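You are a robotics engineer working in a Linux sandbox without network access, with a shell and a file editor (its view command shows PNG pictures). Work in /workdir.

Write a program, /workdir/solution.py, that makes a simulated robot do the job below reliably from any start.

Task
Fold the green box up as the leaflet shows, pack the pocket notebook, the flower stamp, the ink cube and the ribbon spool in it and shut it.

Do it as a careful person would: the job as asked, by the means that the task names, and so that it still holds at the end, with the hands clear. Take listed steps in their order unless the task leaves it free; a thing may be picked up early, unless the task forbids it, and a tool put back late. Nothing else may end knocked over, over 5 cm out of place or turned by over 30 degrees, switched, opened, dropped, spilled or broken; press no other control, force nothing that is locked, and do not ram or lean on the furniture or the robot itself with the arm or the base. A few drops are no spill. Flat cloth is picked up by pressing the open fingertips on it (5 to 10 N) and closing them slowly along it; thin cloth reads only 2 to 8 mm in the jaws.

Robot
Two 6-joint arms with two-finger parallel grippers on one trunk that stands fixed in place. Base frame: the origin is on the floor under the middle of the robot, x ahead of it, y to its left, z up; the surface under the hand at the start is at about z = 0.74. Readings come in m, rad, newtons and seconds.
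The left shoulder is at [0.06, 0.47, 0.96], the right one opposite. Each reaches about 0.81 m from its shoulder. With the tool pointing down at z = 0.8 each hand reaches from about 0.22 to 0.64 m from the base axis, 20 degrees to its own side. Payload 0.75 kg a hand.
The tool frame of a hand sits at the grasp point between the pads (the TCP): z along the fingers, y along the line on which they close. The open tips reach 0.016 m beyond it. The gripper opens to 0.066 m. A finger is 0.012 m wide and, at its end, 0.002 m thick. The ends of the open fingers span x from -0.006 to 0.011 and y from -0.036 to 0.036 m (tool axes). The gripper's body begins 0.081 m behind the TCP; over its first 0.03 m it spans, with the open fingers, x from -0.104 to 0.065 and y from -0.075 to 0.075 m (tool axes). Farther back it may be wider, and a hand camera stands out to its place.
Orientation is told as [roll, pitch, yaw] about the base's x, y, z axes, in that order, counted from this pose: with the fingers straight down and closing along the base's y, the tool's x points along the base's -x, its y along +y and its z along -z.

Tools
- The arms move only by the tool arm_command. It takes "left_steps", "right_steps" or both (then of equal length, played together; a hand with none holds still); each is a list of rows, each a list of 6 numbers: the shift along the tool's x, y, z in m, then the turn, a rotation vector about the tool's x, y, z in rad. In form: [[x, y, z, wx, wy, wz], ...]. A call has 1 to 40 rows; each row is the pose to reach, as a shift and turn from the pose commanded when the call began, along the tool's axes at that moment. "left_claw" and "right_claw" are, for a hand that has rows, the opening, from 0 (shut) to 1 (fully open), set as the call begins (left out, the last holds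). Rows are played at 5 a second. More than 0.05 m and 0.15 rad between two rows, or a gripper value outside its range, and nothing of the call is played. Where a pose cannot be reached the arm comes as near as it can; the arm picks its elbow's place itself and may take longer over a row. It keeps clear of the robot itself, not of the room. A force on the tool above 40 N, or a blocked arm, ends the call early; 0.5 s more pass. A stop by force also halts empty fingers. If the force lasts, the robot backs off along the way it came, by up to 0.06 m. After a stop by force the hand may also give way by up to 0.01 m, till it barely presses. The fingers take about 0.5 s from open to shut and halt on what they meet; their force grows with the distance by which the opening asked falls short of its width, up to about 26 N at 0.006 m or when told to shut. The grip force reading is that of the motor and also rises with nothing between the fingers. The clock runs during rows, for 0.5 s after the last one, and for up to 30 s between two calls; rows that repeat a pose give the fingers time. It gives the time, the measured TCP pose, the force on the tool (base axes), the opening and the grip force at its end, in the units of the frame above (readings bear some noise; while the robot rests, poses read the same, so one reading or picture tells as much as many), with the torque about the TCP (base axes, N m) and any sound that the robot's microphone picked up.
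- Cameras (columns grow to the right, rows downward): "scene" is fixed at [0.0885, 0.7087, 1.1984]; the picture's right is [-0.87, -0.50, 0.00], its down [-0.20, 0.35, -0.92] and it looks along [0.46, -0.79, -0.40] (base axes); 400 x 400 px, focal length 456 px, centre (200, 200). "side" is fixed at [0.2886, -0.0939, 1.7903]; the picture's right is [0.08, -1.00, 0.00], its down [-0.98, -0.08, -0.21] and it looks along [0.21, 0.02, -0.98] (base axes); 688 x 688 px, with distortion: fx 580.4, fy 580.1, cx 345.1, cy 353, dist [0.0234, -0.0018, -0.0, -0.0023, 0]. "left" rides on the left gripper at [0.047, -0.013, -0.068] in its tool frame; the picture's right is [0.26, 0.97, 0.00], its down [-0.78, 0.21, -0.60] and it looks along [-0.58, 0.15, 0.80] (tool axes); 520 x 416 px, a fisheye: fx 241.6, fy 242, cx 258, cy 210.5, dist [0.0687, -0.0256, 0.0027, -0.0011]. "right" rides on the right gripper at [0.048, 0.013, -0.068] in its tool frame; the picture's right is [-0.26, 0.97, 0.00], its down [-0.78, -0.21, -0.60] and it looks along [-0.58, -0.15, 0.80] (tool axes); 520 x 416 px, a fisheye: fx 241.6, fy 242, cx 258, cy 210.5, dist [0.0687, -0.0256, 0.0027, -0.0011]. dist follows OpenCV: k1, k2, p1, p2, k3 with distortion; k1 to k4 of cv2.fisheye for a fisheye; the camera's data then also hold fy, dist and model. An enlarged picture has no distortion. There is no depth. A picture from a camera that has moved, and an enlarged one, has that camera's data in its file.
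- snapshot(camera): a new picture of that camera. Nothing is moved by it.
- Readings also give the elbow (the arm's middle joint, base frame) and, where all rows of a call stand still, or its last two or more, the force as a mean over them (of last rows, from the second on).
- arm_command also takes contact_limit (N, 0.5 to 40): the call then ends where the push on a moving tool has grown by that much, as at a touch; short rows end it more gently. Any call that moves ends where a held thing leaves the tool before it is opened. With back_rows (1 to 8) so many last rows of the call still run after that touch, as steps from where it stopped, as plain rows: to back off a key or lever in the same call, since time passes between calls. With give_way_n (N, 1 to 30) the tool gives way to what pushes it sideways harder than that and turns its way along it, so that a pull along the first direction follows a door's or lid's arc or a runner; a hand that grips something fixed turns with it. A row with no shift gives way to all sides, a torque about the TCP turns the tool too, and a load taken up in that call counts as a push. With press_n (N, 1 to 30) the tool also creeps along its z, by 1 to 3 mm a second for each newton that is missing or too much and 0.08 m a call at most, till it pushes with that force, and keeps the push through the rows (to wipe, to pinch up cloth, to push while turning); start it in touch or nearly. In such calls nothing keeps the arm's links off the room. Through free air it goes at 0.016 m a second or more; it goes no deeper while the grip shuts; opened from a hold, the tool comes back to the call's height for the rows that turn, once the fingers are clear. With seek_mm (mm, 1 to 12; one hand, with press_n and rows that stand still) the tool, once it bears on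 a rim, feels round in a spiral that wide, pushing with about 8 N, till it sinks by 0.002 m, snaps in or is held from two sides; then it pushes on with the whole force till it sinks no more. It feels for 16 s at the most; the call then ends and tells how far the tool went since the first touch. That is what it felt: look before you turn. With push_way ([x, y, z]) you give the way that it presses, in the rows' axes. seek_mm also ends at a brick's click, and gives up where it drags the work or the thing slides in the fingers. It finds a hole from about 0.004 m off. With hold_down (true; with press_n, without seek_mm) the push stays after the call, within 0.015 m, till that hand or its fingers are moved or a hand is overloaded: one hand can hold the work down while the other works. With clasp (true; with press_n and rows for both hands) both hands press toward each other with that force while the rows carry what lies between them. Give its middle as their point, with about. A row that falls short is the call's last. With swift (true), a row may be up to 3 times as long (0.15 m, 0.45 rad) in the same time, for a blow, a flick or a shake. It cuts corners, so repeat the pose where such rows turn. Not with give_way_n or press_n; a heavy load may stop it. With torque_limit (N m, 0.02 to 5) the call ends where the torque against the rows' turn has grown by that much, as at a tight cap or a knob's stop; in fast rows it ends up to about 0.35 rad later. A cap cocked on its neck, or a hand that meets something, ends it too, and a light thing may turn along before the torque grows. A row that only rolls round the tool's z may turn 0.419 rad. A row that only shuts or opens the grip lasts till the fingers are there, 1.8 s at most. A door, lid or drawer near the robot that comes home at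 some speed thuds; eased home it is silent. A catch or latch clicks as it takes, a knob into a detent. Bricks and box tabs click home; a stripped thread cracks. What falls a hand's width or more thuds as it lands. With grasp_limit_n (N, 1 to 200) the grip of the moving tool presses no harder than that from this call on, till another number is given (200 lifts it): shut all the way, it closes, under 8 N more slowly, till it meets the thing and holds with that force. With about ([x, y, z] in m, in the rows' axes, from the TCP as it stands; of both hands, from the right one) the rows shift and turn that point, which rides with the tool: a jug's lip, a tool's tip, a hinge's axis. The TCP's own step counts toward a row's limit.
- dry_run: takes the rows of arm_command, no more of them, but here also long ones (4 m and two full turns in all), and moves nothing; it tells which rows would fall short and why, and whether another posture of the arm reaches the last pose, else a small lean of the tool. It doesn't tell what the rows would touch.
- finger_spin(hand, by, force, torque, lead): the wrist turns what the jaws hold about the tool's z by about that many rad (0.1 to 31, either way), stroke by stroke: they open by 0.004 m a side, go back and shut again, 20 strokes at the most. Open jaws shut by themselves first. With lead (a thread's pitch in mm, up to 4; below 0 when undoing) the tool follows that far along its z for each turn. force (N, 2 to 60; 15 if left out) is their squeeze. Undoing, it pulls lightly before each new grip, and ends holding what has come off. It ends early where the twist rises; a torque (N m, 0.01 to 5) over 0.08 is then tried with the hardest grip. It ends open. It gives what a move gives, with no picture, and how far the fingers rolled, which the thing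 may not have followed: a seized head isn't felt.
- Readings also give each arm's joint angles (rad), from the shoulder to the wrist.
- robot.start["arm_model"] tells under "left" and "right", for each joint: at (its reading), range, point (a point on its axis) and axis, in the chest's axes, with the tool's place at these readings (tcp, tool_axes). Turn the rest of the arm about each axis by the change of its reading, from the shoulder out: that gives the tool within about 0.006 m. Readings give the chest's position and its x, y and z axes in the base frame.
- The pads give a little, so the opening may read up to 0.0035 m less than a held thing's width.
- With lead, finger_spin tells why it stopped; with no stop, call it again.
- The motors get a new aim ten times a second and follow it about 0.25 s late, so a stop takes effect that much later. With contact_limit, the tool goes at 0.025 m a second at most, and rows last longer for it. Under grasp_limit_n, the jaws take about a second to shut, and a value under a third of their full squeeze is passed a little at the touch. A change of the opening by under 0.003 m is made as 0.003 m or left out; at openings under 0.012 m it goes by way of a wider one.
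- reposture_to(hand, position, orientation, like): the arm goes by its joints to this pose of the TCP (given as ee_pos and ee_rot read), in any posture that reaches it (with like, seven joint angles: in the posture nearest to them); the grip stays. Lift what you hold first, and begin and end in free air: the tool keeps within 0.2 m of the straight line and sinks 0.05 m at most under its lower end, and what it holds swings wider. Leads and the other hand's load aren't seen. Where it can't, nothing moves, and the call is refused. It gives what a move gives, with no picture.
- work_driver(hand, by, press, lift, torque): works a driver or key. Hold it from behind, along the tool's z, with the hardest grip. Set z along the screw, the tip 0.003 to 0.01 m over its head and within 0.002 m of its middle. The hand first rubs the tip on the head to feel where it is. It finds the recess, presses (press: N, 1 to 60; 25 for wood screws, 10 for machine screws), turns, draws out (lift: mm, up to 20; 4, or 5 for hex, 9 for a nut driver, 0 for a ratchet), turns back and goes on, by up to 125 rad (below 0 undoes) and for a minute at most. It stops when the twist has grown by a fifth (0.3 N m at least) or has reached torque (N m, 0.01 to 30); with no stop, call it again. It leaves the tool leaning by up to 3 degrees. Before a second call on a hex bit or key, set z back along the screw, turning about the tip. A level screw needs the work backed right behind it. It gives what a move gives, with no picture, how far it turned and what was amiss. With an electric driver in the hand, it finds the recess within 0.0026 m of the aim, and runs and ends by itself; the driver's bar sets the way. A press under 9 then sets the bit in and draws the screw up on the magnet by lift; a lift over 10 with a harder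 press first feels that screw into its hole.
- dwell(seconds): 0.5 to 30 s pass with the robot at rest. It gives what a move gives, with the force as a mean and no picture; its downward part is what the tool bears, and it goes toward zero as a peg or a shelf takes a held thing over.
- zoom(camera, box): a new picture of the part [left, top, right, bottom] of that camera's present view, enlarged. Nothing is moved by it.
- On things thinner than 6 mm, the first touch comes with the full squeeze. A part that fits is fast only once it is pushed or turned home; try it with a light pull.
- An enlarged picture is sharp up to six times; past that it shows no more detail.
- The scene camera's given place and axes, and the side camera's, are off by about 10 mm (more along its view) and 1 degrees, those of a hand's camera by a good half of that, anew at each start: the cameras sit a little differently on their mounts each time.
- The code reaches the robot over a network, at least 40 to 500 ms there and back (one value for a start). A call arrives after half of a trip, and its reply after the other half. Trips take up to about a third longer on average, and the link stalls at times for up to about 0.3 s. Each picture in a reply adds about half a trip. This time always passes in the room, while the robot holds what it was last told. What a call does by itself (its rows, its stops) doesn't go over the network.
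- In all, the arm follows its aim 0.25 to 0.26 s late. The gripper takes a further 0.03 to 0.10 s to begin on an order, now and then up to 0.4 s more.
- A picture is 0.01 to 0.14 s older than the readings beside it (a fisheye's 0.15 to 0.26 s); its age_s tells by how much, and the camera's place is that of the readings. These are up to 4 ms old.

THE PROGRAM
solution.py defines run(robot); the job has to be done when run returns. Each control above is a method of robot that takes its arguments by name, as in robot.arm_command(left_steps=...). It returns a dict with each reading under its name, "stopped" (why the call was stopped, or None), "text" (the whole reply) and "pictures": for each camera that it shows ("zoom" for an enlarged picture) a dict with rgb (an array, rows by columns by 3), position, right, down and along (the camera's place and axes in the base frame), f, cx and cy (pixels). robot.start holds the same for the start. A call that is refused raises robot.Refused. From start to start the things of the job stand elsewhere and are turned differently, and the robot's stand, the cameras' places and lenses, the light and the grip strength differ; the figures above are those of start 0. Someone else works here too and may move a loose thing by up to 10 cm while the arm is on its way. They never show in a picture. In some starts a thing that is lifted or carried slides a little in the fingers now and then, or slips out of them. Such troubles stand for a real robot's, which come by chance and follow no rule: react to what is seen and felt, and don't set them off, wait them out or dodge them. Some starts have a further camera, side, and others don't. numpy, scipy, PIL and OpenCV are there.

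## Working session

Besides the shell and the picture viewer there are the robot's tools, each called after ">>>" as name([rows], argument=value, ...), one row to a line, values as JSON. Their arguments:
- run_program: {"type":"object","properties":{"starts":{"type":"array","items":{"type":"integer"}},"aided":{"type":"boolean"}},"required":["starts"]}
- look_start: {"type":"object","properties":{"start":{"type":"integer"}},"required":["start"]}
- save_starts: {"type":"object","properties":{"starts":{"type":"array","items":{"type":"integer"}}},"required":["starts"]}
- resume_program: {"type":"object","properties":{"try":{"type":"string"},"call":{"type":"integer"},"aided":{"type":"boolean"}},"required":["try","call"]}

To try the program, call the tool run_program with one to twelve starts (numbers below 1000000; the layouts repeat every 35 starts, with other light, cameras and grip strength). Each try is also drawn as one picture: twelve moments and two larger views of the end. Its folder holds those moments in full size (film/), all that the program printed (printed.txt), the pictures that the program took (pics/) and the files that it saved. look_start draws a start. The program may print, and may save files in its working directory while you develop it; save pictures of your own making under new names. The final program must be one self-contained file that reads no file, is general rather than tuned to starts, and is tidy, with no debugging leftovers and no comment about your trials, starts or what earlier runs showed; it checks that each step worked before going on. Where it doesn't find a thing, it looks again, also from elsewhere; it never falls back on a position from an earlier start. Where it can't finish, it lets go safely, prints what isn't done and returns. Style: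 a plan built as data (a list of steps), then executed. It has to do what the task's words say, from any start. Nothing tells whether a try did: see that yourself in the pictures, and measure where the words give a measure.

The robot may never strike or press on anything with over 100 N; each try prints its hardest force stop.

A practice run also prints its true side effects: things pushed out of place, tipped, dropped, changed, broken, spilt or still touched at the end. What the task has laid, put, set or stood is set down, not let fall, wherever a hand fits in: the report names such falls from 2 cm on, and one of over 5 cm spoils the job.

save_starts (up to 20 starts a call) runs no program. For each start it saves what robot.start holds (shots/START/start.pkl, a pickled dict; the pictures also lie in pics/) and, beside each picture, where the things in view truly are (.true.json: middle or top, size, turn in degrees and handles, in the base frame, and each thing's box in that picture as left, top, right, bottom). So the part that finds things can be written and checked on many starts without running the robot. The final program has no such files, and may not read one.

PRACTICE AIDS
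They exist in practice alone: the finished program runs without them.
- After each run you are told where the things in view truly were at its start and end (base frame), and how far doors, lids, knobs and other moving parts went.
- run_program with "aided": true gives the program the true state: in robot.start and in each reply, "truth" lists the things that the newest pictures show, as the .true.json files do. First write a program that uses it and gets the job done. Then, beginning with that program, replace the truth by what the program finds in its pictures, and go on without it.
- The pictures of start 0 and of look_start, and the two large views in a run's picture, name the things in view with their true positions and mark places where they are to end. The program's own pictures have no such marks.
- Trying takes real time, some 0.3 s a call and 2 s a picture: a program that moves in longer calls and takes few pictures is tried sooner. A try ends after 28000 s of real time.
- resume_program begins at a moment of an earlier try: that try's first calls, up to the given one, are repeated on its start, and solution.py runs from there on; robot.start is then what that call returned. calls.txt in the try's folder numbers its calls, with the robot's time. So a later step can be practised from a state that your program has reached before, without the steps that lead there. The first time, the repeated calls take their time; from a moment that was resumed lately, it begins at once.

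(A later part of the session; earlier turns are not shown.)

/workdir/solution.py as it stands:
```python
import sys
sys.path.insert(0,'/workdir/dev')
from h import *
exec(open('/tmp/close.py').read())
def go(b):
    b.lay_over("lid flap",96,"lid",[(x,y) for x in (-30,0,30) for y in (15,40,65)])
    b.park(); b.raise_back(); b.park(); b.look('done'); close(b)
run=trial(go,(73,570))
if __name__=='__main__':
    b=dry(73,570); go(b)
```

```bash
cd /workdir; cat src/d_plan.py src/e_fold.py
```

```text
# ---------------------------------------------------------------- choosing postures and paths

PLATFORM = Block("platform", np.eye(4), np.array([-500, -700, 0]), np.array([180, 700, 835]))
LEANS = (-25, -15, -8, 0, 8, 15, 25)
Choice = namedtuple("Choice", "score hand options postures")


def finger_shape():
    back = np.repeat(np.arange(0, 60, 1.0), 8)
    across_share, outer = np.resize(np.linspace(0, 1, 4), len(back)), np.resize([0] * 4 + [1] * 4, len(back))
    return np.stack([(1 - across_share) * (-4.75 - 0.35 * back) + across_share * (4.8 + 0.215 * back),
                     np.where(outer, 2.7 + 0.398 * back, 0.095 * back), -back], 1)


FINGER = finger_shape()
SHUT_FINGERS = np.r_[FINGER, FINGER * [1, -1, 1]]


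def jaws(crease, along, lean, flip):
    """Poses whose jaws close across a crease: the inner fingertip out from and above it, the hand rolled inward."""
    def at(out, up, roll=0, width=0):
        return (crease @ shift(along, out, up) @ turn(0, roll) @ turn(1, lean)
                @ shift(-4.8 * np.sign(lean), width / 2, 0) @ turn(0, 180) @ turn(2, 180 * flip))
    return at


def leaning(hand, place, lean, spin, bearing=0):
    """A downward pose at place whose fingers point away from the shoulder by lean."""
    d = place - hand.shoulder
    return pose(place) @ turn(2, np.degrees(np.arctan2(d[1], d[0])) + bearing) @ turn(1, -lean) @ DOWN @ turn(2, spin)


def touching(panel, name, along, out, axes, face=-1):
    """The pose in which shut fingers just touch a panel's outer face (or its inner one: face 1)."""
    T = pose(carry(panel, [along, out, 0]), axes[:3, :3])
    points = carry(inverse(panel) @ T, SHUT_FINGERS)
    over = (np.abs(points[:, 0]) < BREADTH[name] / 2) & (points[:, 1] < LENGTH[name])
    return pose(face * panel[:3, 2] * ((-face * points[over, 2]).max() + CARD / 2)) @ T


def block_gap(block, centres, radii):
    local = carry(inverse(block.frame), centres)
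    return (np.linalg.norm(local - np.clip(local, block.low, block.high), axis=-1) - radii).min(-1)


def ball_gap(a, b):
    (pa, ra), (pb, rb) = a, b
    square = (pa * pa).sum(-1)[..., None] + (pb * pb).sum(-1)[..., None, :] - 2 * pa @ np.swapaxes(pb, -1, -2)
    return (np.sqrt(np.maximum(square, 0)) - ra[:, None] - rb).min(axis=(-1, -2))


class Planner(Rig):
    """Keeps the arms off the room, the work and each other."""

    def __init__(self, robot):
        super().__init__(robot)
        self.table, self.box, self.leaflet, self.things = 740.0, None, None, {}

    def obstacles(self, boxes=None):
        boxes = filter(None, [self.box]) if boxes is None else boxes
        return [PLATFORM, *filter(None, [self.leaflet]), *self.things.values(),
                *[block for box in boxes for block in box.blocks()]]

    def clearance(self, hand, q, width, touch=None, boxes=None, other=True):
        """The free room round the hand in each posture. The fingers may touch the table and what touch names."""
        centres, radii = hand.balls(q, width)
        fingers, body = (centres[..., :FINGERS, :], radii[:FINGERS]), (centres[..., FINGERS:, :], radii[FINGERS:])
        low = (centres, radii) if touch is None else body
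        room = (low[0][..., 2] - low[1]).min(-1) - self.table
        for block in self.obstacles(boxes):
            room = np.minimum(room, block_gap(block, *body))
            if touch is None:
                room = np.minimum(room, block_gap(block, *fingers))
            elif block.name not in touch:
                room = np.minimum(room, 2 * block_gap(block, *fingers) + 4)
        if other:
            second = self.other(hand)
            room = np.minimum(room, ball_gap((centres, radii), second.balls(second.goal, second.width)))
        return room

    def choices(self, hands, path, width, touch, cost=None, boxes=None, other=True, **options):
        """Rates path(hand, **options) for every mix of the options; the best comes first."""
        mixes = [dict(zip(options, values)) for values in itertools.product(*options.values())]
        found = []
        for hand in hands:
            q = hand.solve(np.array([path(hand, **mix) for mix in mixes]))
            margin = hand.margin(q)
            fit = np.flatnonzero(margin > 0)
            if len(fit):
                room = self.clearance(hand, q[fit], width, touch, boxes, other).min(-1)
                found += [Choice(min(margin[i] / 0.25, free / 20, 1) - (cost(**mixes[i]) if cost else 0),
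                                 hand, mixes[i], q[i]) for i, free in zip(fit, room) if free > -5]
        if not found:
            raise Trouble("no posture reaches the work")
        return sorted(found, key=lambda choice: -choice.score)

    def route(self, hand, q, width):
        """A path by the joints to posture q, lifted as far as it has to be."""
        lift = np.array([0, -1, 0, 0, 1, 0])

        def above(posture, height):
            steps = posture + np.arange(0, 0.9, 0.02)[:, None] * lift
            steps = np.clip(steps, LOW + 0.03, HIGH - 0.03)
            return steps[np.argmin(np.abs(hand.at(steps)[:, 2, 3] - height))]

        def rows(*stops):
            return np.concatenate([np.linspace(a, b, int(np.abs((b - a) * [1.2, 1.2, 1, 1, 1, 0.7]).max() / 0.08) + 2)[1:]
                                   for a, b in zip(stops, stops[1:])])

        routes = [rows(hand.goal, q)]
        for between, height in itertools.product(([], [self.rest(hand)]), (90, 130, 180, 240, 300)):
            routes.append(rows(hand.goal, *[above(p, self.table + height) for p in (hand.goal, *between, q)], q))
        wanted = min(25, self.clearance(hand, np.array([hand.goal, q]), width).min() - 1)
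        rooms = []
        for postures in routes:
            rooms.append(self.clearance(hand, postures, width).min())
            if rooms[-1] >= wanted:
                break
        if max(rooms) < min(0, wanted):
            raise Trouble(f"no free way for the {hand.name} hand")
        return list(routes[np.argmax(rooms)])

    def travel(self, hand, T, width=None):
        q = hand.solve(T) if np.ndim(T) == 2 else T
        hand.trim = np.zeros(6)
        self.play({hand: self.route(hand, q, max(hand.width, width or 0))}, {hand: np.zeros(3)},
                  None if width is None else {hand: width})

    @staticmethod
    def rest(hand):
        return np.array([-0.25, -0.25, 1.6, 0, 1.5, 0])

    def park(self, *hands):
        for hand in hands or self.hands:
            if np.abs(hand.goal - self.rest(hand)).max() > 0.02:
                self.travel(hand, self.rest(hand))
                self.anchor(hand)


# ---------------------------------------------------------------- folding

CREASE_MOMENT = 1.28  # N mm for each mm of a yielding crease
KEPT = 0.6            # the share of a fold that the card keeps once it has been held there


class Folder(Planner):
    def approach(self, hand, T, width):
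        self.travel(hand, T, width)
        self.anchor(hand)

    def with_holder(self, work, panel, spots, boxes):
        """Picks one of the ways to work, and lets the other hand press on a panel clear of it."""
        def path(hand, spot, lean, spin, bearing):
            T = leaning(hand, carry(self.box.panel(panel), [*spot, CARD / 2]), lean, spin, bearing)
            T = raised(T, T[2, 3] - carry(T, SHUT_FINGERS)[:, 2].min())
            return [raised(T, 75), T]

        best = None
        for hand in self.hands:
            ways = [way for way in work if way.hand is not hand][:40]
            try:
                holds = self.choices([hand], path, 0, [panel], lambda spot, lean, spin, bearing: 0.004 * lean, boxes,
                                     False, spot=spots, lean=(10, 20, 30, 40), spin=range(0, 360, 45),
                                     bearing=(-30, 0, 30))[:400] if ways else []
            except Trouble:
                continue
            for way in ways:
                holder = hand.balls(np.array([hold.postures[1] for hold in holds])[:, None], 0)
                gaps = ball_gap(holder, way.hand.balls(way.postures, 14)).min(-1)
                scores = way.score + np.array([hold.score for hold in holds]) + 2 * np.minimum(gaps / 25 - 1, 0)
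                i = np.argmax(np.where(gaps > 0, scores, -99))
                if gaps[i] > 0 and (best is None or scores[i] > best[0]):
                    best = scores[i], way, holds[i], gaps[i]
        if best is None:
            raise Trouble("the two hands do not fit together at the box")
        _, way, hold, gap = best
        self.note("pair", way, hold, gap)
        self.park(way.hand)
        above, down = path(hold.hand, **hold.options)
        self.approach(hold.hand, above, 0)
        self.move(hold.hand, raised(down, 5), step=20)
        self.settle(hold.hand, 2, 2)
        self.press(hold.hand, down, 16)
        return way

    def press(self, hand, T, force):
        self.move(hand, T, step=2, push=-3 * Z)
        self.stay(hand, 3, push=-0.6 * force * Z)
        self.stay(hand, 3, push=-force * Z)

    def let_up(self, hand, height=75):
        self.ease(hand, hand.at(hand.goal), hold=2)
        self.move(hand, raised(hand.at(hand.goal), height), step=20)

    def pinch(self, hand, grip, length, angle, dip):
        """Presses one fingertip down behind a crease, closes the other on the panel's edge and rolls it up."""
        def at(roll, width, up=CARD / 2):
            return grip(-7, up + 0.02 * max(roll, 0), roll, width)

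        span = length * cos(angle)
        dip = -1 if angle > 4 else dip
        self.move(hand, at(dip, span + 12, 7), width=span + 12)
        self.settle(hand)
        self.press(hand, at(dip, span + 12), 21)
        inward = unit(grip(-1, 0)[:3, 3] - grip(0, 0)[:3, 3])
        self.stay(hand, 4, width=span - 10, grasp_limit_n=10, push=4 * inward - 21 * Z)
        held = min(hand.width, span + 7)
        self.note("squeeze", hand.width - length, hand.squeeze, hand.force[2])
        for rolls in ([*np.linspace(dip, 1, 7)[1:], 2, 3.5, 5, 6.5, 8, 10], np.arange(12, 23, 2), np.arange(24, 35, 2)):
            self.move(hand, *[at(roll, held - 0.05 * roll) for roll in rolls])
            self.note(int(rolls[-1]), hand.width - length, hand.squeeze, hand.force[2])
        self.move(hand, at(46, held - 2.3), swing=2, push=2 * inward - 17 * Z, hold=10)
        self.note("top", hand.width - length, hand.squeeze, hand.force[2])
        self.ease(hand, at(46, span + 15, 5), width=span + 15, hold=1)

    def start_fold(self, name, along):
        """Brings a flat panel off the table; returns the hand and its way of gripping."""
        def path(hand, along, lean, flip):
            grip = jaws(self.box.crease(name), along, lean, flip)
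            return [grip(-9, 80, 0, 58), *[grip(-9, 1.5, roll, 58) for roll in (-3, 20, 46)], grip(0, 32), grip(-14, 29, 26)]

        children = [n for n, p in PANELS.items() if p.parent == name and n == "inner wall"]
        length = LENGTH[name] + sum(LENGTH[n] - 2.8 for n in children)
        way = self.choices(self.hands, path, 50, [name, PANELS[name].parent, *children, "base"],
                           lambda along, lean, flip: 0.012 * abs(lean) + 0.001 * abs(along), other=False,
                           along=along, lean=LEANS, flip=(0, 1))[0]
        self.note("start", way)
        hand = way.hand
        self.park(self.other(hand))
        self.approach(hand, way.postures[0], OPEN)
        for dip in (-2.4, -3, -1.6, -2.4, -3, None):
            angle = sum(self.box.angle[n] for n in [name, *children])
            if angle > 15:
                return hand, way.options
            if dip is None:
                raise Trouble(f"the {name} does not come off the table")
            try:
                self.pinch(hand, jaws(self.box.crease(name), **way.options), length, angle, dip)
            except Trouble:
                self.stay(hand, 3, width=OPEN)
                self.move(hand, raised(hand.at(), 40))
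                self.anchor(hand)
            self.look(name)

    def clamp(self, hand, name, options):
        """Closes the jaws on a panel whose edge is off the table, which stands it up; returns the grip's height."""
        grip, length, angle = jaws(self.box.crease(name), **options), LENGTH[name], self.box.angle[name]
        span, rise = length * cos(angle), length * sin(angle)
        self.move(hand, grip(-9, 6, 20, span + 18), grip(-2, 2.5, -2, span + 10), width=span + 10)
        self.move(hand, *[grip(length * cos(t) - rise * cos(t) / sin(t) / 2, length * sin(t) - rise + 2)
                          for t in np.linspace(angle, 90, 7)], width=0, grasp_limit_n=200, hold=2)
        self.note("clamp", hand.width)
        self.box.angle[name] = 90
        return length - rise + 2

    def bend(self, hand, name, options, height):
        """Leans a clamped panel inward for a while and lets it go where it will stay."""
        grip = jaws(self.box.crease(name), **options)

        def at(angle):
            return grip(height * cos(angle), height * sin(angle), angle - 90)

        self.move(hand, *map(at, np.linspace(90, 114, 4)), push=-3 * Z, hold=25)
        self.ease(hand, *map(at, np.linspace(114, 88, 4)))
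        self.move(hand, grip(-3, height, 0, 30), width=30, hold=2)
        self.box.angle[name] = 65
        self.move(hand, grip(-3, 85, 0, 30), step=20)

    def sweep(self, name, goal, at, out, back, width, holder, spots, cost, **options):
        """Pushes a panel over along at(hand, angle), far enough past goal that it comes to rest there."""
        crease, start = self.box.crease(name), self.box.angle[name]
        over = min(goal / KEPT + 1, 168)

        def path(hand, **mix):
            first = at(hand, start - 16, **mix)
            return [raised(first, 60), first, *[at(hand, angle, **mix) for angle in np.linspace(start, over, 4)[1:]]]

        touch = [name, PANELS[name].parent]
        way = self.with_holder(self.choices(self.hands, path, width(over), touch, cost, other=False, **options),
                               holder, spots, [self.box, self.box.folded({name: over})])
        hand = way.hand
        self.approach(hand, way.postures[0], width(start - 16))
        self.move(hand, at(hand, start - 16, **way.options), step=15)
        self.settle(hand, 2, 2)
        load = CREASE_MOMENT * BREADTH[name] / out
        angles = np.linspace(start, over, int((over - start) / 6) + 2)
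        for stretch in filter(len, [angles[angles < 0], *np.array_split(angles[angles >= 0], 4)]):
            self.move(hand, *[at(hand, angle, **way.options) for angle in stretch], width=width(stretch[0]), swing=7,
                      push=load * (crease @ turn(0, stretch[-1]))[:3, 2])
            self.note("lag", self.correct(hand, 0.5))
            if self.miss(hand) > 14:
                raise Trouble(f"the {name} is stuck")
        self.settle(hand, 4, 1)
        self.look(f"held, miss {self.miss(hand):.1f}")
        self.wait(10)
        self.ease(hand, *[at(hand, angle, **way.options) for angle in np.linspace(over, goal - back, 10)],
                  swing=7)
        self.box.angle[name] = goal
        self.let_up(hand, 60)
        self.let_up(self.other(hand))
        self.look(name)

    def lay_over(self, name, goal, holder, spots):
        """Over-folds a standing panel with the shut fingertips."""
        crease, out = self.box.crease(name), LENGTH[name] - 10

        def at(hand, angle, along, lean, spin):
            return touching(crease @ turn(0, angle), name, along, out, leaning(hand, crease[:3, 3], lean, spin))

        self.sweep(name, goal, at, out, 12, lambda angle: 0, holder, spots, lambda along, lean, spin: 0.006 * lean + 0.002 * abs(along),
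                   along=full_height(name, (-40, -20, 0, 20, 40)), lean=(0, 10, 20, 30), spin=range(0, 360, 45))

    def turn_ear(self, name, goal, holder, spots):
        """Turns an ear in between the jaws, pushing low on it and down so that its side keeps its angle."""
        crease, out = self.box.crease(name), LENGTH[name] - 8

        def width(angle):
            return 36 if angle < 0 else 10

        def at(hand, angle, lean, flip):
            push = (crease @ turn(0, np.clip(angle, 0, 135)))[:3, 2]
            late = np.clip((angle - 70) / 70, 0, 1)
            down = unit(leaning(hand, crease[:3, 3], lean, 0)[:3, 2] + 0.2 * late * push)
            x = unit(np.cross(push, down))
            axes = np.stack([x, np.cross(down, x), down], 1)
            place = carry(crease @ turn(0, angle), [-(3 + 4 * late) * np.sign(crease[2, 0]), out, -CARD / 2])
            return pose(place + axes[:, 1] * width(angle) / 2, axes) @ turn(2, 180 * flip)

        self.sweep(name, goal, at, out, 4, width, holder, spots, lambda lean, flip: 0.02 * lean,
                   lean=(0, 5, 10, 15, 20), flip=(0, 1))

    def front_point(self, name, out, wall, top=0, inner=0):
        """A point on the outer face of a front panel, out from and above the front crease."""
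        box = self.box.folded({"front wall": wall, "wall top": top, "inner wall": inner})
        return carry(inverse(box.crease("front wall")) @ box.panel(name), [0, out, -CARD / 2])[1:]

    def front_way(self, keys, spots, lean=LEANS, flip=(0, 1)):
        def path(hand, **mix):
            return [T for stretch in keys(**mix) for T, _ in (stretch[0], stretch[-1])]

        way = self.with_holder(self.choices(self.hands, path, 40, FRONT, lambda lean, flip: 0.012 * abs(lean),
                                            other=False, lean=lean, flip=flip), "base", spots, [self.box])
        return way.hand, keys(**way.options)

    def outer_finger(self, lean, flip, along=0):
        grip = jaws(self.box.crease("front wall"), along, lean, flip)
        return lambda point, roll, width: (grip(*(point - width * np.array([cos(roll), sin(roll)])), roll, width), width)

    def raise_front(self, spots):
        """Lifts the front wall with the outer finger and bends its upper part in over the ears."""
        top, inner = self.box.angle["wall top"] + 9, self.box.angle["inner wall"] + 18

        def keys(lean, flip):
            at = self.outer_finger(lean, flip)
            under = [at(np.array(point), -45, 50) for point in ((112, 70), (112, 6), (112, 3), (92, 3))]
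            rise = [at(self.front_point("inner wall", 36, wall, top, inner), -45, 50) for wall in np.linspace(0, 90, 12)]
            over = [at(self.front_point("inner wall", 34, 91, 18, bend), -45 + 0.3 * (bend - inner), 50)
                    for bend in np.linspace(inner, 96, 8)]
            return under, rise[:4], rise[4:8], rise[8:], over[:4], over[4:]

        hand, (under, *stretches) = self.front_way(keys, spots)
        under = [T for T, _ in under]
        self.approach(hand, under[0], 50)
        self.move(hand, under[1], step=15)
        self.settle(hand)
        self.move(hand, *under[2:], step=5)
        for stretch in stretches:
            self.move(hand, *[T for T, _ in stretch])
            self.note("lag", self.correct(hand, 0.7))
        self.settle(hand)
        self.look("held", CAMS)
        self.wait(10)
        self.ease(hand, *[T for T, _ in stretches[-1][::-1]], raised(stretches[-2][0][0], 15))
        self.move(hand, hand.at(hand.goal) @ shift(0, 0, -45), step=15)
        self.look("raised", CAMS)

    def roll_front(self, along, lean, flip, spots):
        """Backs the front wall with one finger, rolls the inner wall down with the other and clamps the two."""
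        wall = self.box.angle["front wall"]

        def keys(lean, flip):
            at = self.outer_finger(lean, flip, along)
            first = self.front_point("front wall", 38, wall - 10)
            come = [at(first + back, -45, OPEN) for back in (45, 0)]
            rise = [at(self.front_point("front wall", 38 - 4 * share, wall + share * (90 - wall)), -45 - 17 * share, OPEN)
                    for share in np.linspace(0, 1, 6)]
            down = [at(self.front_point("front wall", 30, 90), -56, width) for width in (66, 60, 54)]
            for way, top, height in ((160, 8, 30), (180, 12, 30), (200, 16, 29), (215, 18, 27), (230, 18, 24),
                                     (245, 25, 21), (255, 50, 19)):
                back = self.front_point("front wall", height, 90)
                span = back - self.front_point("inner wall", 33, 90, top, way - 90 - top)
                down.append(at(back, np.degrees(np.arctan2(span[1], span[0])), np.hypot(*span)))
            return come, rise, down + [at(self.front_point("front wall", 19, 90), 0, 9)]

        hand, (come, rise, down) = self.front_way(keys, spots, lean=[lean], flip=[flip])
        inward = -self.box.crease("front wall")[:3, 1]
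        self.approach(hand, come[0][0], OPEN)
        self.move(hand, come[1][0])
        self.settle(hand)
        self.move(hand, *[T for T, _ in rise], push=7 * inward, hold=2)
        self.box.angle["front wall"] = 90
        self.rep(hand, "up")
        for (T, _), (_, width) in zip(down[1:], down):
            self.move(hand, T, width=width, step=4, swing=3, hold=1, grasp_limit_n=200,
                      push=(2 + 5 * np.clip(width / 20 - 1, 0, 1)) * inward - 8 * (width < 46) * Z)
        self.rep(hand, "down")
        self.stay(hand, 5, width=0, push=-12 * Z)
        self.wait(4)
        self.rep(hand, "shut")
        self.let_up(self.other(hand))
        self.look("clamped")
        return hand

    def lock_front(self, clamp):
        """Presses on the clamped wall's top with the flank of the other hand's finger till the tabs click home."""
        self.stay(clamp, 3, width=12)
        self.stay(clamp, 6, width=0, grasp_limit_n=7)
        self.look("light")
        hand, crease = self.other(clamp), self.box.crease("front wall")

        def path(hand, along, lean, swing, flip):
            T = crease @ shift(along, 3, 49.5) @ turn(2, swing) @ turn(0, lean) @ turn(0, 180) @ turn(2, 180 * flip)
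            return [raised(T, 60), T]

        way = self.choices([hand], path, 0, FRONT, lambda along, lean, swing, flip: 0.02 * (68 - lean),
                           along=(-45, -35, -25, 25, 35, 45), lean=(60, 65), swing=(-10, 0, 10), flip=(0, 1))[0]
        self.note(way)
        above, down = path(hand, **way.options)
        self.approach(hand, above, 0)
        self.move(hand, raised(down, 12))
        self.settle(hand)
        self.move(hand, down, step=2, push=-3 * Z)
        self.clicks = 0
        for force in (10, 18, 25, 29, 31, 33):
            self.stay(hand, 4, push=-force * Z)
            self.rep(hand, force)
            if self.clicks >= 2 and force > 26:
                break
        self.wait(3)
        self.ease(hand, down, hold=2)
        self.ease(clamp, clamp.at(clamp.goal), width=24, hold=3, grasp_limit_n=200)
        self.let_up(clamp)
        self.move(hand, above)
        self.look("free")

    def carry_box(self, place, name):
        """Takes the box by a standing wall and slides it to place."""
        crease, motion = self.box.crease(name), place @ inverse(self.box.place)

        def path(hand, along, lean, flip):
            grip = jaws(crease, along, lean, flip)
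            T = grip(-3 if name == "front wall" else 0, 20)
            return [raised(T, 65), T, motion @ T, raised(motion @ T, 65)]

        way = self.choices(self.hands, path, 36, list(PANELS), lambda along, lean, flip: 0.012 * abs(lean) + 0.004 * abs(along),
                           boxes=[], other=False, along=(-30, 0, 30), lean=LEANS, flip=(0, 1))[0]
        self.note("carry", way)
        hand = way.hand
        above, here, there, away = path(hand, **way.options)
        self.park(self.other(hand))
        self.approach(hand, above, 36)
        self.move(hand, here)
        self.settle(hand)
        self.stay(hand, 5, width=0, grasp_limit_n=200)
        self.move(hand, there)
        self.settle(hand)
        self.stay(hand, 3, width=36)
        self.box.place = place
        self.move(hand, away, step=15)
        self.look("carried")

    def lid_ways(self, hand, states, first=None):
        """The ways to push the lid through the states, pairs of a box and how far out the fingers touch."""
        def path(hand, along, lean, swing, spin):
            axes = self.box.place @ turn(2, swing) @ turn(0, -lean) @ DOWN @ turn(2, spin)
            return ([pose(carry(self.box.place, [along, *first]), axes[:3, :3])] if first else []) + [
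                touching(box.panel("lid"), "lid", along, out, axes) for box, out in states]

        ways = self.choices([hand], path, 0, [], lambda along, lean, swing, spin: 0.005 * abs(swing) + 0.004 * abs(along),
                            [], False, along=(-25, 0, 25), lean=(40, 48), swing=range(-45, 46, 15),
                            spin=range(0, 360, 45))[:60]
        rooms = [min(self.clearance(hand, q, 0, ["lid", "lid flap"], [box], False)
                     for q, (box, _) in zip(way.postures[bool(first):], states)) for way in ways]
        return max([way._replace(score=way.score + min(room / 15 - 1, 0)) for way, room in zip(ways, rooms)],
                   key=lambda way: way.score)

    def wall_hold(self, hand, boxes, walls):
        """The best way for a hand to clamp one of the standing walls."""
        found = []
        for name in walls:
            def path(hand, along, lean, flip):
                T = jaws(self.box.crease(name), along, lean, flip)(-3 * (name in FRONT), 28)
                return [T @ shift(0, 0, -55), T]

            try:
                found += self.choices([hand], path, 24, FRONT if name in FRONT else [name],
                                      lambda along, lean, flip: 0.006 * abs(lean) + 0.002 * abs(along), boxes, False,
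                                      along=range(-50, 51, 10), lean=(-50, -40, -30, -15, 0, 15, 30, 40, 50), flip=(0, 1))
            except Trouble:
                pass
        if not found:
            raise Trouble("no hand can hold the box")
        return max(found, key=lambda hold: hold.score)

    def take_hold(self, hold):
        hand = hold.hand
        self.park(self.other(hand))
        self.approach(hand, hold.postures[0], 24)
        self.move(hand, hand.at(hold.postures[1]))
        self.settle(hand)
        self.stay(hand, 5, width=0, grasp_limit_n=200)

    def drop_hold(self, hold):
        self.ease(hold.hand, hold.hand.at(hold.postures[1]), width=24, hold=2)
        self.move(hold.hand, hold.hand.at(hold.postures[0]))

    def lid_hands(self):
        """The hand on the side of the lid and the other one."""
        return self.hands if self.box.place[1, 1] > 0 else self.hands[::-1]

    def raise_back(self):
        """Lifts the box by its front wall to get under the lid, then pushes the back wall and the lid up."""
        hand, holder = self.lid_hands()
        folds = [(12, 3), (20, 6), (30, 10), (45, 15), (60, 15), (75, 15), (90, 15)]
        states = [(self.box.folded({"back wall": wall, "lid": lid}), 130) for wall, lid in folds]
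        hold = self.wall_hold(holder, [states[-1][0]], ["front wall"])
        way = self.lid_ways(hand, states, first=(266, 18))
        self.note(hold, way)
        under, *sweep = hand.at(way.postures)
        down = holder.at(hold.postures[1])
        behind = pose(45 * self.box.place[:3, 1])
        self.take_hold(hold)
        self.move(holder, raised(down, 75))
        self.look("lifted")
        self.approach(hand, raised(behind @ under, 90), 0)
        self.move(hand, behind @ under, under)
        self.move_both({holder: [down], hand: [sweep[0]]}, {holder: -5 * Z}, step=6)
        for T in sweep[1:]:
            self.move(hand, T)
            self.look("", brief=True)
        self.wait(10)
        self.move(hand, *sweep[-2:2:-1], behind @ sweep[3])
        self.drop_hold(hold)
        self.look("back up")

    def shut_lid(self):
        hand, holder = self.lid_hands()
        wall, lid = self.box.angle["back wall"], self.box.angle["lid"]
        folds = [(wall - 12, lid), (wall, lid), ((wall + 90) / 2, lid + 5), (90, lid + 10), (90, 42), (90, 52), (90, 62), (90, 74), (90, 82), (90, 90)]
        states = [(self.box.folded({"back wall": wall, "lid": lid}), 125) for wall, lid in folds]
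        hold = self.wall_hold(holder, [states[4][0]], ["left side", "right side", "front wall"])
        way = self.lid_ways(hand, states)
        self.note(hold, way, ball_gap(hand.balls(way.postures[:5], 0), holder.balls(hold.postures[0], 24)).min())
        sweep = hand.at(way.postures)
        self.take_hold(hold)
        self.stay(holder, 2, push=-6 * Z)
        self.approach(hand, sweep[0], 0)
        self.move(hand, *sweep[1:5])
        self.look("half")
        self.drop_hold(hold)
        self.box.angle.update(states[4][0].angle)
        self.park(holder)
        for T in sweep[5:]:
            self.move(hand, T, step=6)
            self.look("", brief=True)
        self.press(hand, sweep[-1], 12)
        self.look("pressed")
        self.wait(10)
        self.let_up(hand)
        self.wait(5)
        self.look("shut")


FRONT = ["front wall", "wall top", "inner wall", "left front ear", "right front ear", "base"]
CAMS = ("side", "scene", "left", "right")
```

```bash
cd /workdir; cat dev/h.py; cat /tmp/close.py; cat runs/075_start0/solution.py
```

```text
import pickle,sys,os,traceback,time
for _f in ('a_core.py','b_box.py','d_plan.py','e_fold.py'): exec(compile(open('/workdir/src/'+_f).read(),_f,'exec'))
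np.set_printoptions(precision=1,suppress=True,linewidth=200)
def short(n): return n if n=='lid' else ''.join(w[0] for w in n.split())
def fmt(x):
    if isinstance(x,Choice): return f'{x.hand.name[0]} {x.score:.2f} {x.options}'
    if isinstance(x,float): return f'{x:.1f}'
    return str(x)
class Dev(Folder):
    def __init__(s,robot,resume=None):
        super().__init__(robot); s.n=0; s.states={}; s.truth={}
        cal=pickle.load(open('/workdir/dev/cal0.pkl','rb'))
        def mm(T): T=T.copy(); T[:3,3]*=1000; return T
        for h in s.hands: c=cal[h.name]; h.offsets=c['dq']; h.base=mm(c['base']); h.tip=mm(c['tool'])@pose(TIP)
        s.box=Box(raised(mm(cal['B']),-1.5)); s.cams=pickle.load(open('/workdir/shots/0/start.pkl','rb'))['pictures']
        if resume:
            S=pickle.load(open(f'/workdir/runs/{resume[0]:03d}_start0/states.pkl','rb')); k=max(n for n in S if n<=resume[1]); s.n=resume[1]; s.states={n:v for n,v in S.items() if n<=k}
            hs,s.box.place,s.box.angle=copy.deepcopy(S[k])
            for h,v in zip(s.hands,hs): h.goal,h.sent,h.way,h.trim,h.push=v
        else:
            for h in s.hands: s.anchor(h)
    def keep(s):
        s.states[s.n]=copy.deepcopy(([(h.goal,h.sent,h.way,h.trim,h.push) for h in s.hands],s.box.place,s.box.angle))
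    def dump(s): s.keep(); pickle.dump(s.states,open('states.pkl','wb'))
    def call(s,control,**k):
        s.n+=1; r=super().call(control,**k)
        for t in (r.get('truth') or []): s.truth[t['name']]=t
        STD=('clock','chest','stops so far')+tuple(h+k for h in ('left','right') for k in ('_ee_','_force','_wrist','_width','_gripper','_joint','_elbow',' joints allow'))
        ex=[l for l in r['text'].split('\n') if not l.startswith(STD) and 'mean force' not in l]
        if ex and control not in('zoom','snapshot'): print('\n  TEXT',s.n,ex)
        return r
    def play(s,*a,**k): super().play(*a,**k); s.keep()
    def anchor(s,*a): super().anchor(*a); s.keep()
    def note(s,*a): print(*map(fmt,a),end=' | ')
    def zoom_at(s,name,P,size):
        cam=s.cams[name]; d=np.array(P)/1e3-cam['position']; z=d@cam['along']; u=cam['cx']+cam['f']*(d@cam['right'])/z; v=cam['cy']+cam['f']*(d@cam['down'])/z
        w=cam['f']*size/1e3/z/2; H,W=cam['rgb'].shape[:2]; w=min(w,W/2,H/2); u=np.clip(u,w,W-w); v=np.clip(v,w,H-w)
        return s.call('zoom',camera=name,box=[int(u-w),int(v-w),int(u+w),int(v+w)])
    def look(s,tag='',cams=('side','scene'),size=520,at=(0,50,30),brief=False):
        s.truth={}
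        for c in cams:
            if c in('left','right'): s.call('snapshot',camera=c)
            else: s.zoom_at(c,carry(s.box.place,at),size)
        ang={k.replace('green box ',''):t['now'] for k,t in s.truth.items() if 'now' in t}; old=dict(s.box.angle); s.box.angle.update(ang); b=s.truth.get('green box',{}); A=[];W=[]
        if b: A.append([0,0,0.]); W.append(b['centre'])
        for n in ang:
            p=PANELS[n].parent
            while p in ang: p=PANELS[p].parent
            if p=='base' and 'ear' not in n and 'wing' not in n: A.append((inverse(s.box.place)@s.box.crease(n))[:3,3]); W.append(s.truth['green box '+n]['pivot'])
        if len(A)>2:
            A=np.array(A)[:,:2]; W=np.array(W)[:,:2]*1e3; a=A-A.mean(0); w=W-W.mean(0); yaw=np.arctan2((a[:,0]*w[:,1]-a[:,1]*w[:,0]).sum(),(a*w).sum())
            s.box.place=pose(np.r_[W.mean(0)-about(2,yaw)[:2,:2]@A.mean(0),741.4],about(2,yaw))
        if brief: print(f' [{s.n}]',s.box.place[:2,3],' '.join(f'{short(k)}={v:.0f}' for k,v in sorted(ang.items()) if abs(v-old[k])>0.6)); s.keep(); return
        print(f'\n [{s.n}] {tag}',s.box.place[:2,3],f'{heading(s.box.place):.1f}','tilt',b.get('tilt'),' '.join(f'{short(k)}={v:.0f}' for k,v in ang.items() if abs(v)>1.4)); s.keep()
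    def where(s,hand,T=None,tag=''):
        T=s.box.place if T is None else T; print(f'{tag} {hand.name[0]} tip',(inverse(T)@hand.at())[:3,3],'miss',f'{s.miss(hand):.1f}','F',hand.force,f'w {hand.width:.1f} g {hand.squeeze}',end=' | ')
    def rep(s,hand,tag,name="front wall"):
        C=s.box.crease(name); T=inverse(C)@hand.at(); G=inverse(C)@hand.at(hand.goal); w=hand.width
        print(tag,hand.name[0],carry(T,[0,-w/2,0])[1:],carry(T,[0,w/2,0])[1:] if w>2 else '','miss',T[:3,3]-G[:3,3],'F',np.round(C[:3,:3].T@hand.force),f'w{w:.1f} g{hand.squeeze:.0f}',end='')
        s.look('',('side',),brief=True)
def trial(fn,resume=None):
    def run(robot):
        b=Dev(robot,resume)
        try: fn(b)
        except Exception: traceback.print_exc(limit=-3,file=sys.stdout); b.look('failed')
        b.dump()
    return run
class Fake:
    class Refused(Exception): pass
    def __init__(s,n=0): s.start=pickle.load(open(f'/workdir/shots/{n}/start.pkl','rb'))
def offline(run,call): return Dev(Fake(),(run,call))
def why(b,path,width,touch,hands=None,**options):
    for hand in hands or b.hands:
        for v in itertools.product(*options.values()):
            k=dict(zip(options,v)); q=hand.solve(np.array(path(hand,**k))); print(hand.name,k,'margin %.2f'%hand.margin(q),'room',b.clearance(hand,q,width,touch,None,False),'q5',q[:,5],'q2 %.2f q4 %.2f'%(q[:,2].min(),q[:,4].min()))
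class Sim(Dev):
    def call(s,control,**k):
        s.n+=1; return {'stopped':None}
    def play(s,postures,pushes=None,widths=None,**k):
        for h in postures: h.goal=h.read=postures[h][-1]
        for h,w in (widths or {}).items(): h.width=w
    def anchor(s,h,q=None): pass
    def look(s,*a,**k): pass
    def rep(s,*a,**k): pass
def dry(run,call):
    b=offline(run,call); b.__class__=Sim
    for h in b.hands: h.read=h.goal; h.width=0
    return b
def show(b,tag):
    b.truth={}; b.zoom_at('side',carry(b.box.place,[0,0,30]),300); b.zoom_at('scene',carry(b.box.place,[0,0,30]),300)
    print(tag,b.n,b.truth.get('green box',{}).get('centre'),' '.join(f"{short(k[10:])}={t['now']:.1f}" for k,t in b.truth.items() if 'now' in t and short(k[10:]) in('lid','bw','lf','llw','rlw','lbe','rbe')))
def close(b,end=48):
    L,R=b.hands
    b.box.angle.update({'back wall':43,'lid':2})
    hand,holder=L,R; wall,lid=43,2
    folds = [(wall - 12, lid), (wall, lid), ((wall + 90) / 2, lid + 5), (90, lid + 10), (90, 30),(90, end)]
    states = [(b.box.folded({"back wall": wall, "lid": lid}), 115) for wall, lid in folds]
    hold = b.wall_hold(holder, [states[-1][0]], ["left side", "right side"])
    way = b.lid_ways(hand, states); b.note(hold,way)
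    sweep = hand.at(way.postures)
    b.take_hold(hold); b.stay(holder, 2, push=-6 * Z); b.approach(hand, sweep[0], 0); b.move(hand, *sweep[1:]); b.settle(hand); show(b,"half")
    b.drop_hold(hold); b.box.angle.update(states[-1][0].angle); b.park(holder); show(b,'free')
    top=sweep[-1][2,3]-741.4
    for z in (90,72,65,58,52):
        b.move(hand,raised(sweep[-1],z-top),step=5); b.settle(hand); show(b,z)
    b.press(hand,raised(sweep[-1],49-top),10); b.wait(10); show(b,'pressed')
    b.ease(hand,raised(sweep[-1],65-top),step=2); b.wait(5); show(b,'up')
    b.move(hand,sweep[-1]); b.wait(20); show(b,'later')
import sys
sys.path.insert(0,'/workdir/dev')
from h import *
def go(b):
    L,R=b.hands; T0=L.at(L.goal); B=b.box.place; p=carry(inverse(B),T0[:3,3])
    def on(lid):
        B=b.box.place; q=carry(inverse(B),L.at(L.goal)[:3,3]); d=(81.6-q[1]); return pose(carry(B,[q[0],q[1],47+d/np.tan(np.radians(lid))+3]),T0[:3,:3])
    def tip(): return (inverse(b.box.place)@b.box.panel('lid flap')@shift(0,38.8,-1.5))[1:3,3]
    b.move(L,on(71.5),step=3); b.settle(L); b.look('71'); print(tip())
    def path(hand,along,lean,swing,spin):
        axes=B@turn(2,swing)@turn(0,lean)@DOWN@turn(2,spin)
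        return [pose(carry(B,[along,y,z]),axes[:3,:3]) for y,z in ((-120,90),(-95,69),(-74,69))]
    way=b.choices([R],path,0,['lid flap','wall top','inner wall','front wall','lid'],lambda along,lean,swing,spin:0.005*abs(swing)+0.004*abs(along),along=(0,),lean=(50,60),swing=(-40,-20,0,20,40),spin=range(0,360,45))[0]
    b.note(way); a,c,d=R.at(way.postures)
    b.approach(R,a,0); b.move(R,c); b.settle(R); b.move(R,d,step=3); b.settle(R,2)
    for i in range(8):
        b.where(R); b.look('pushed',brief=True); print(tip())
        if tip()[0]>-71.5: break
        d=pose(3*B[:3,1])@d; b.move(R,d,step=2,hold=1)
    b.move_both({L:[on(79)],R:[raised(d,-12)]},{L:-2*Z},step=2,hold=2); b.look('79'); print(tip())
    b.ease(R,c,a); b.park(R); b.look('away')
    b.move(L,on(90),step=3,push=-6*Z); b.look('90'); b.press(L,on(90),16); b.wait(10); b.look('pressed')
    b.let_up(L,120); b.look('up'); b.park(); b.wait(30); b.look('later')
run=trial(go,(73,655))
if __name__=='__main__':
    b=dry(73,655); go(b)
```

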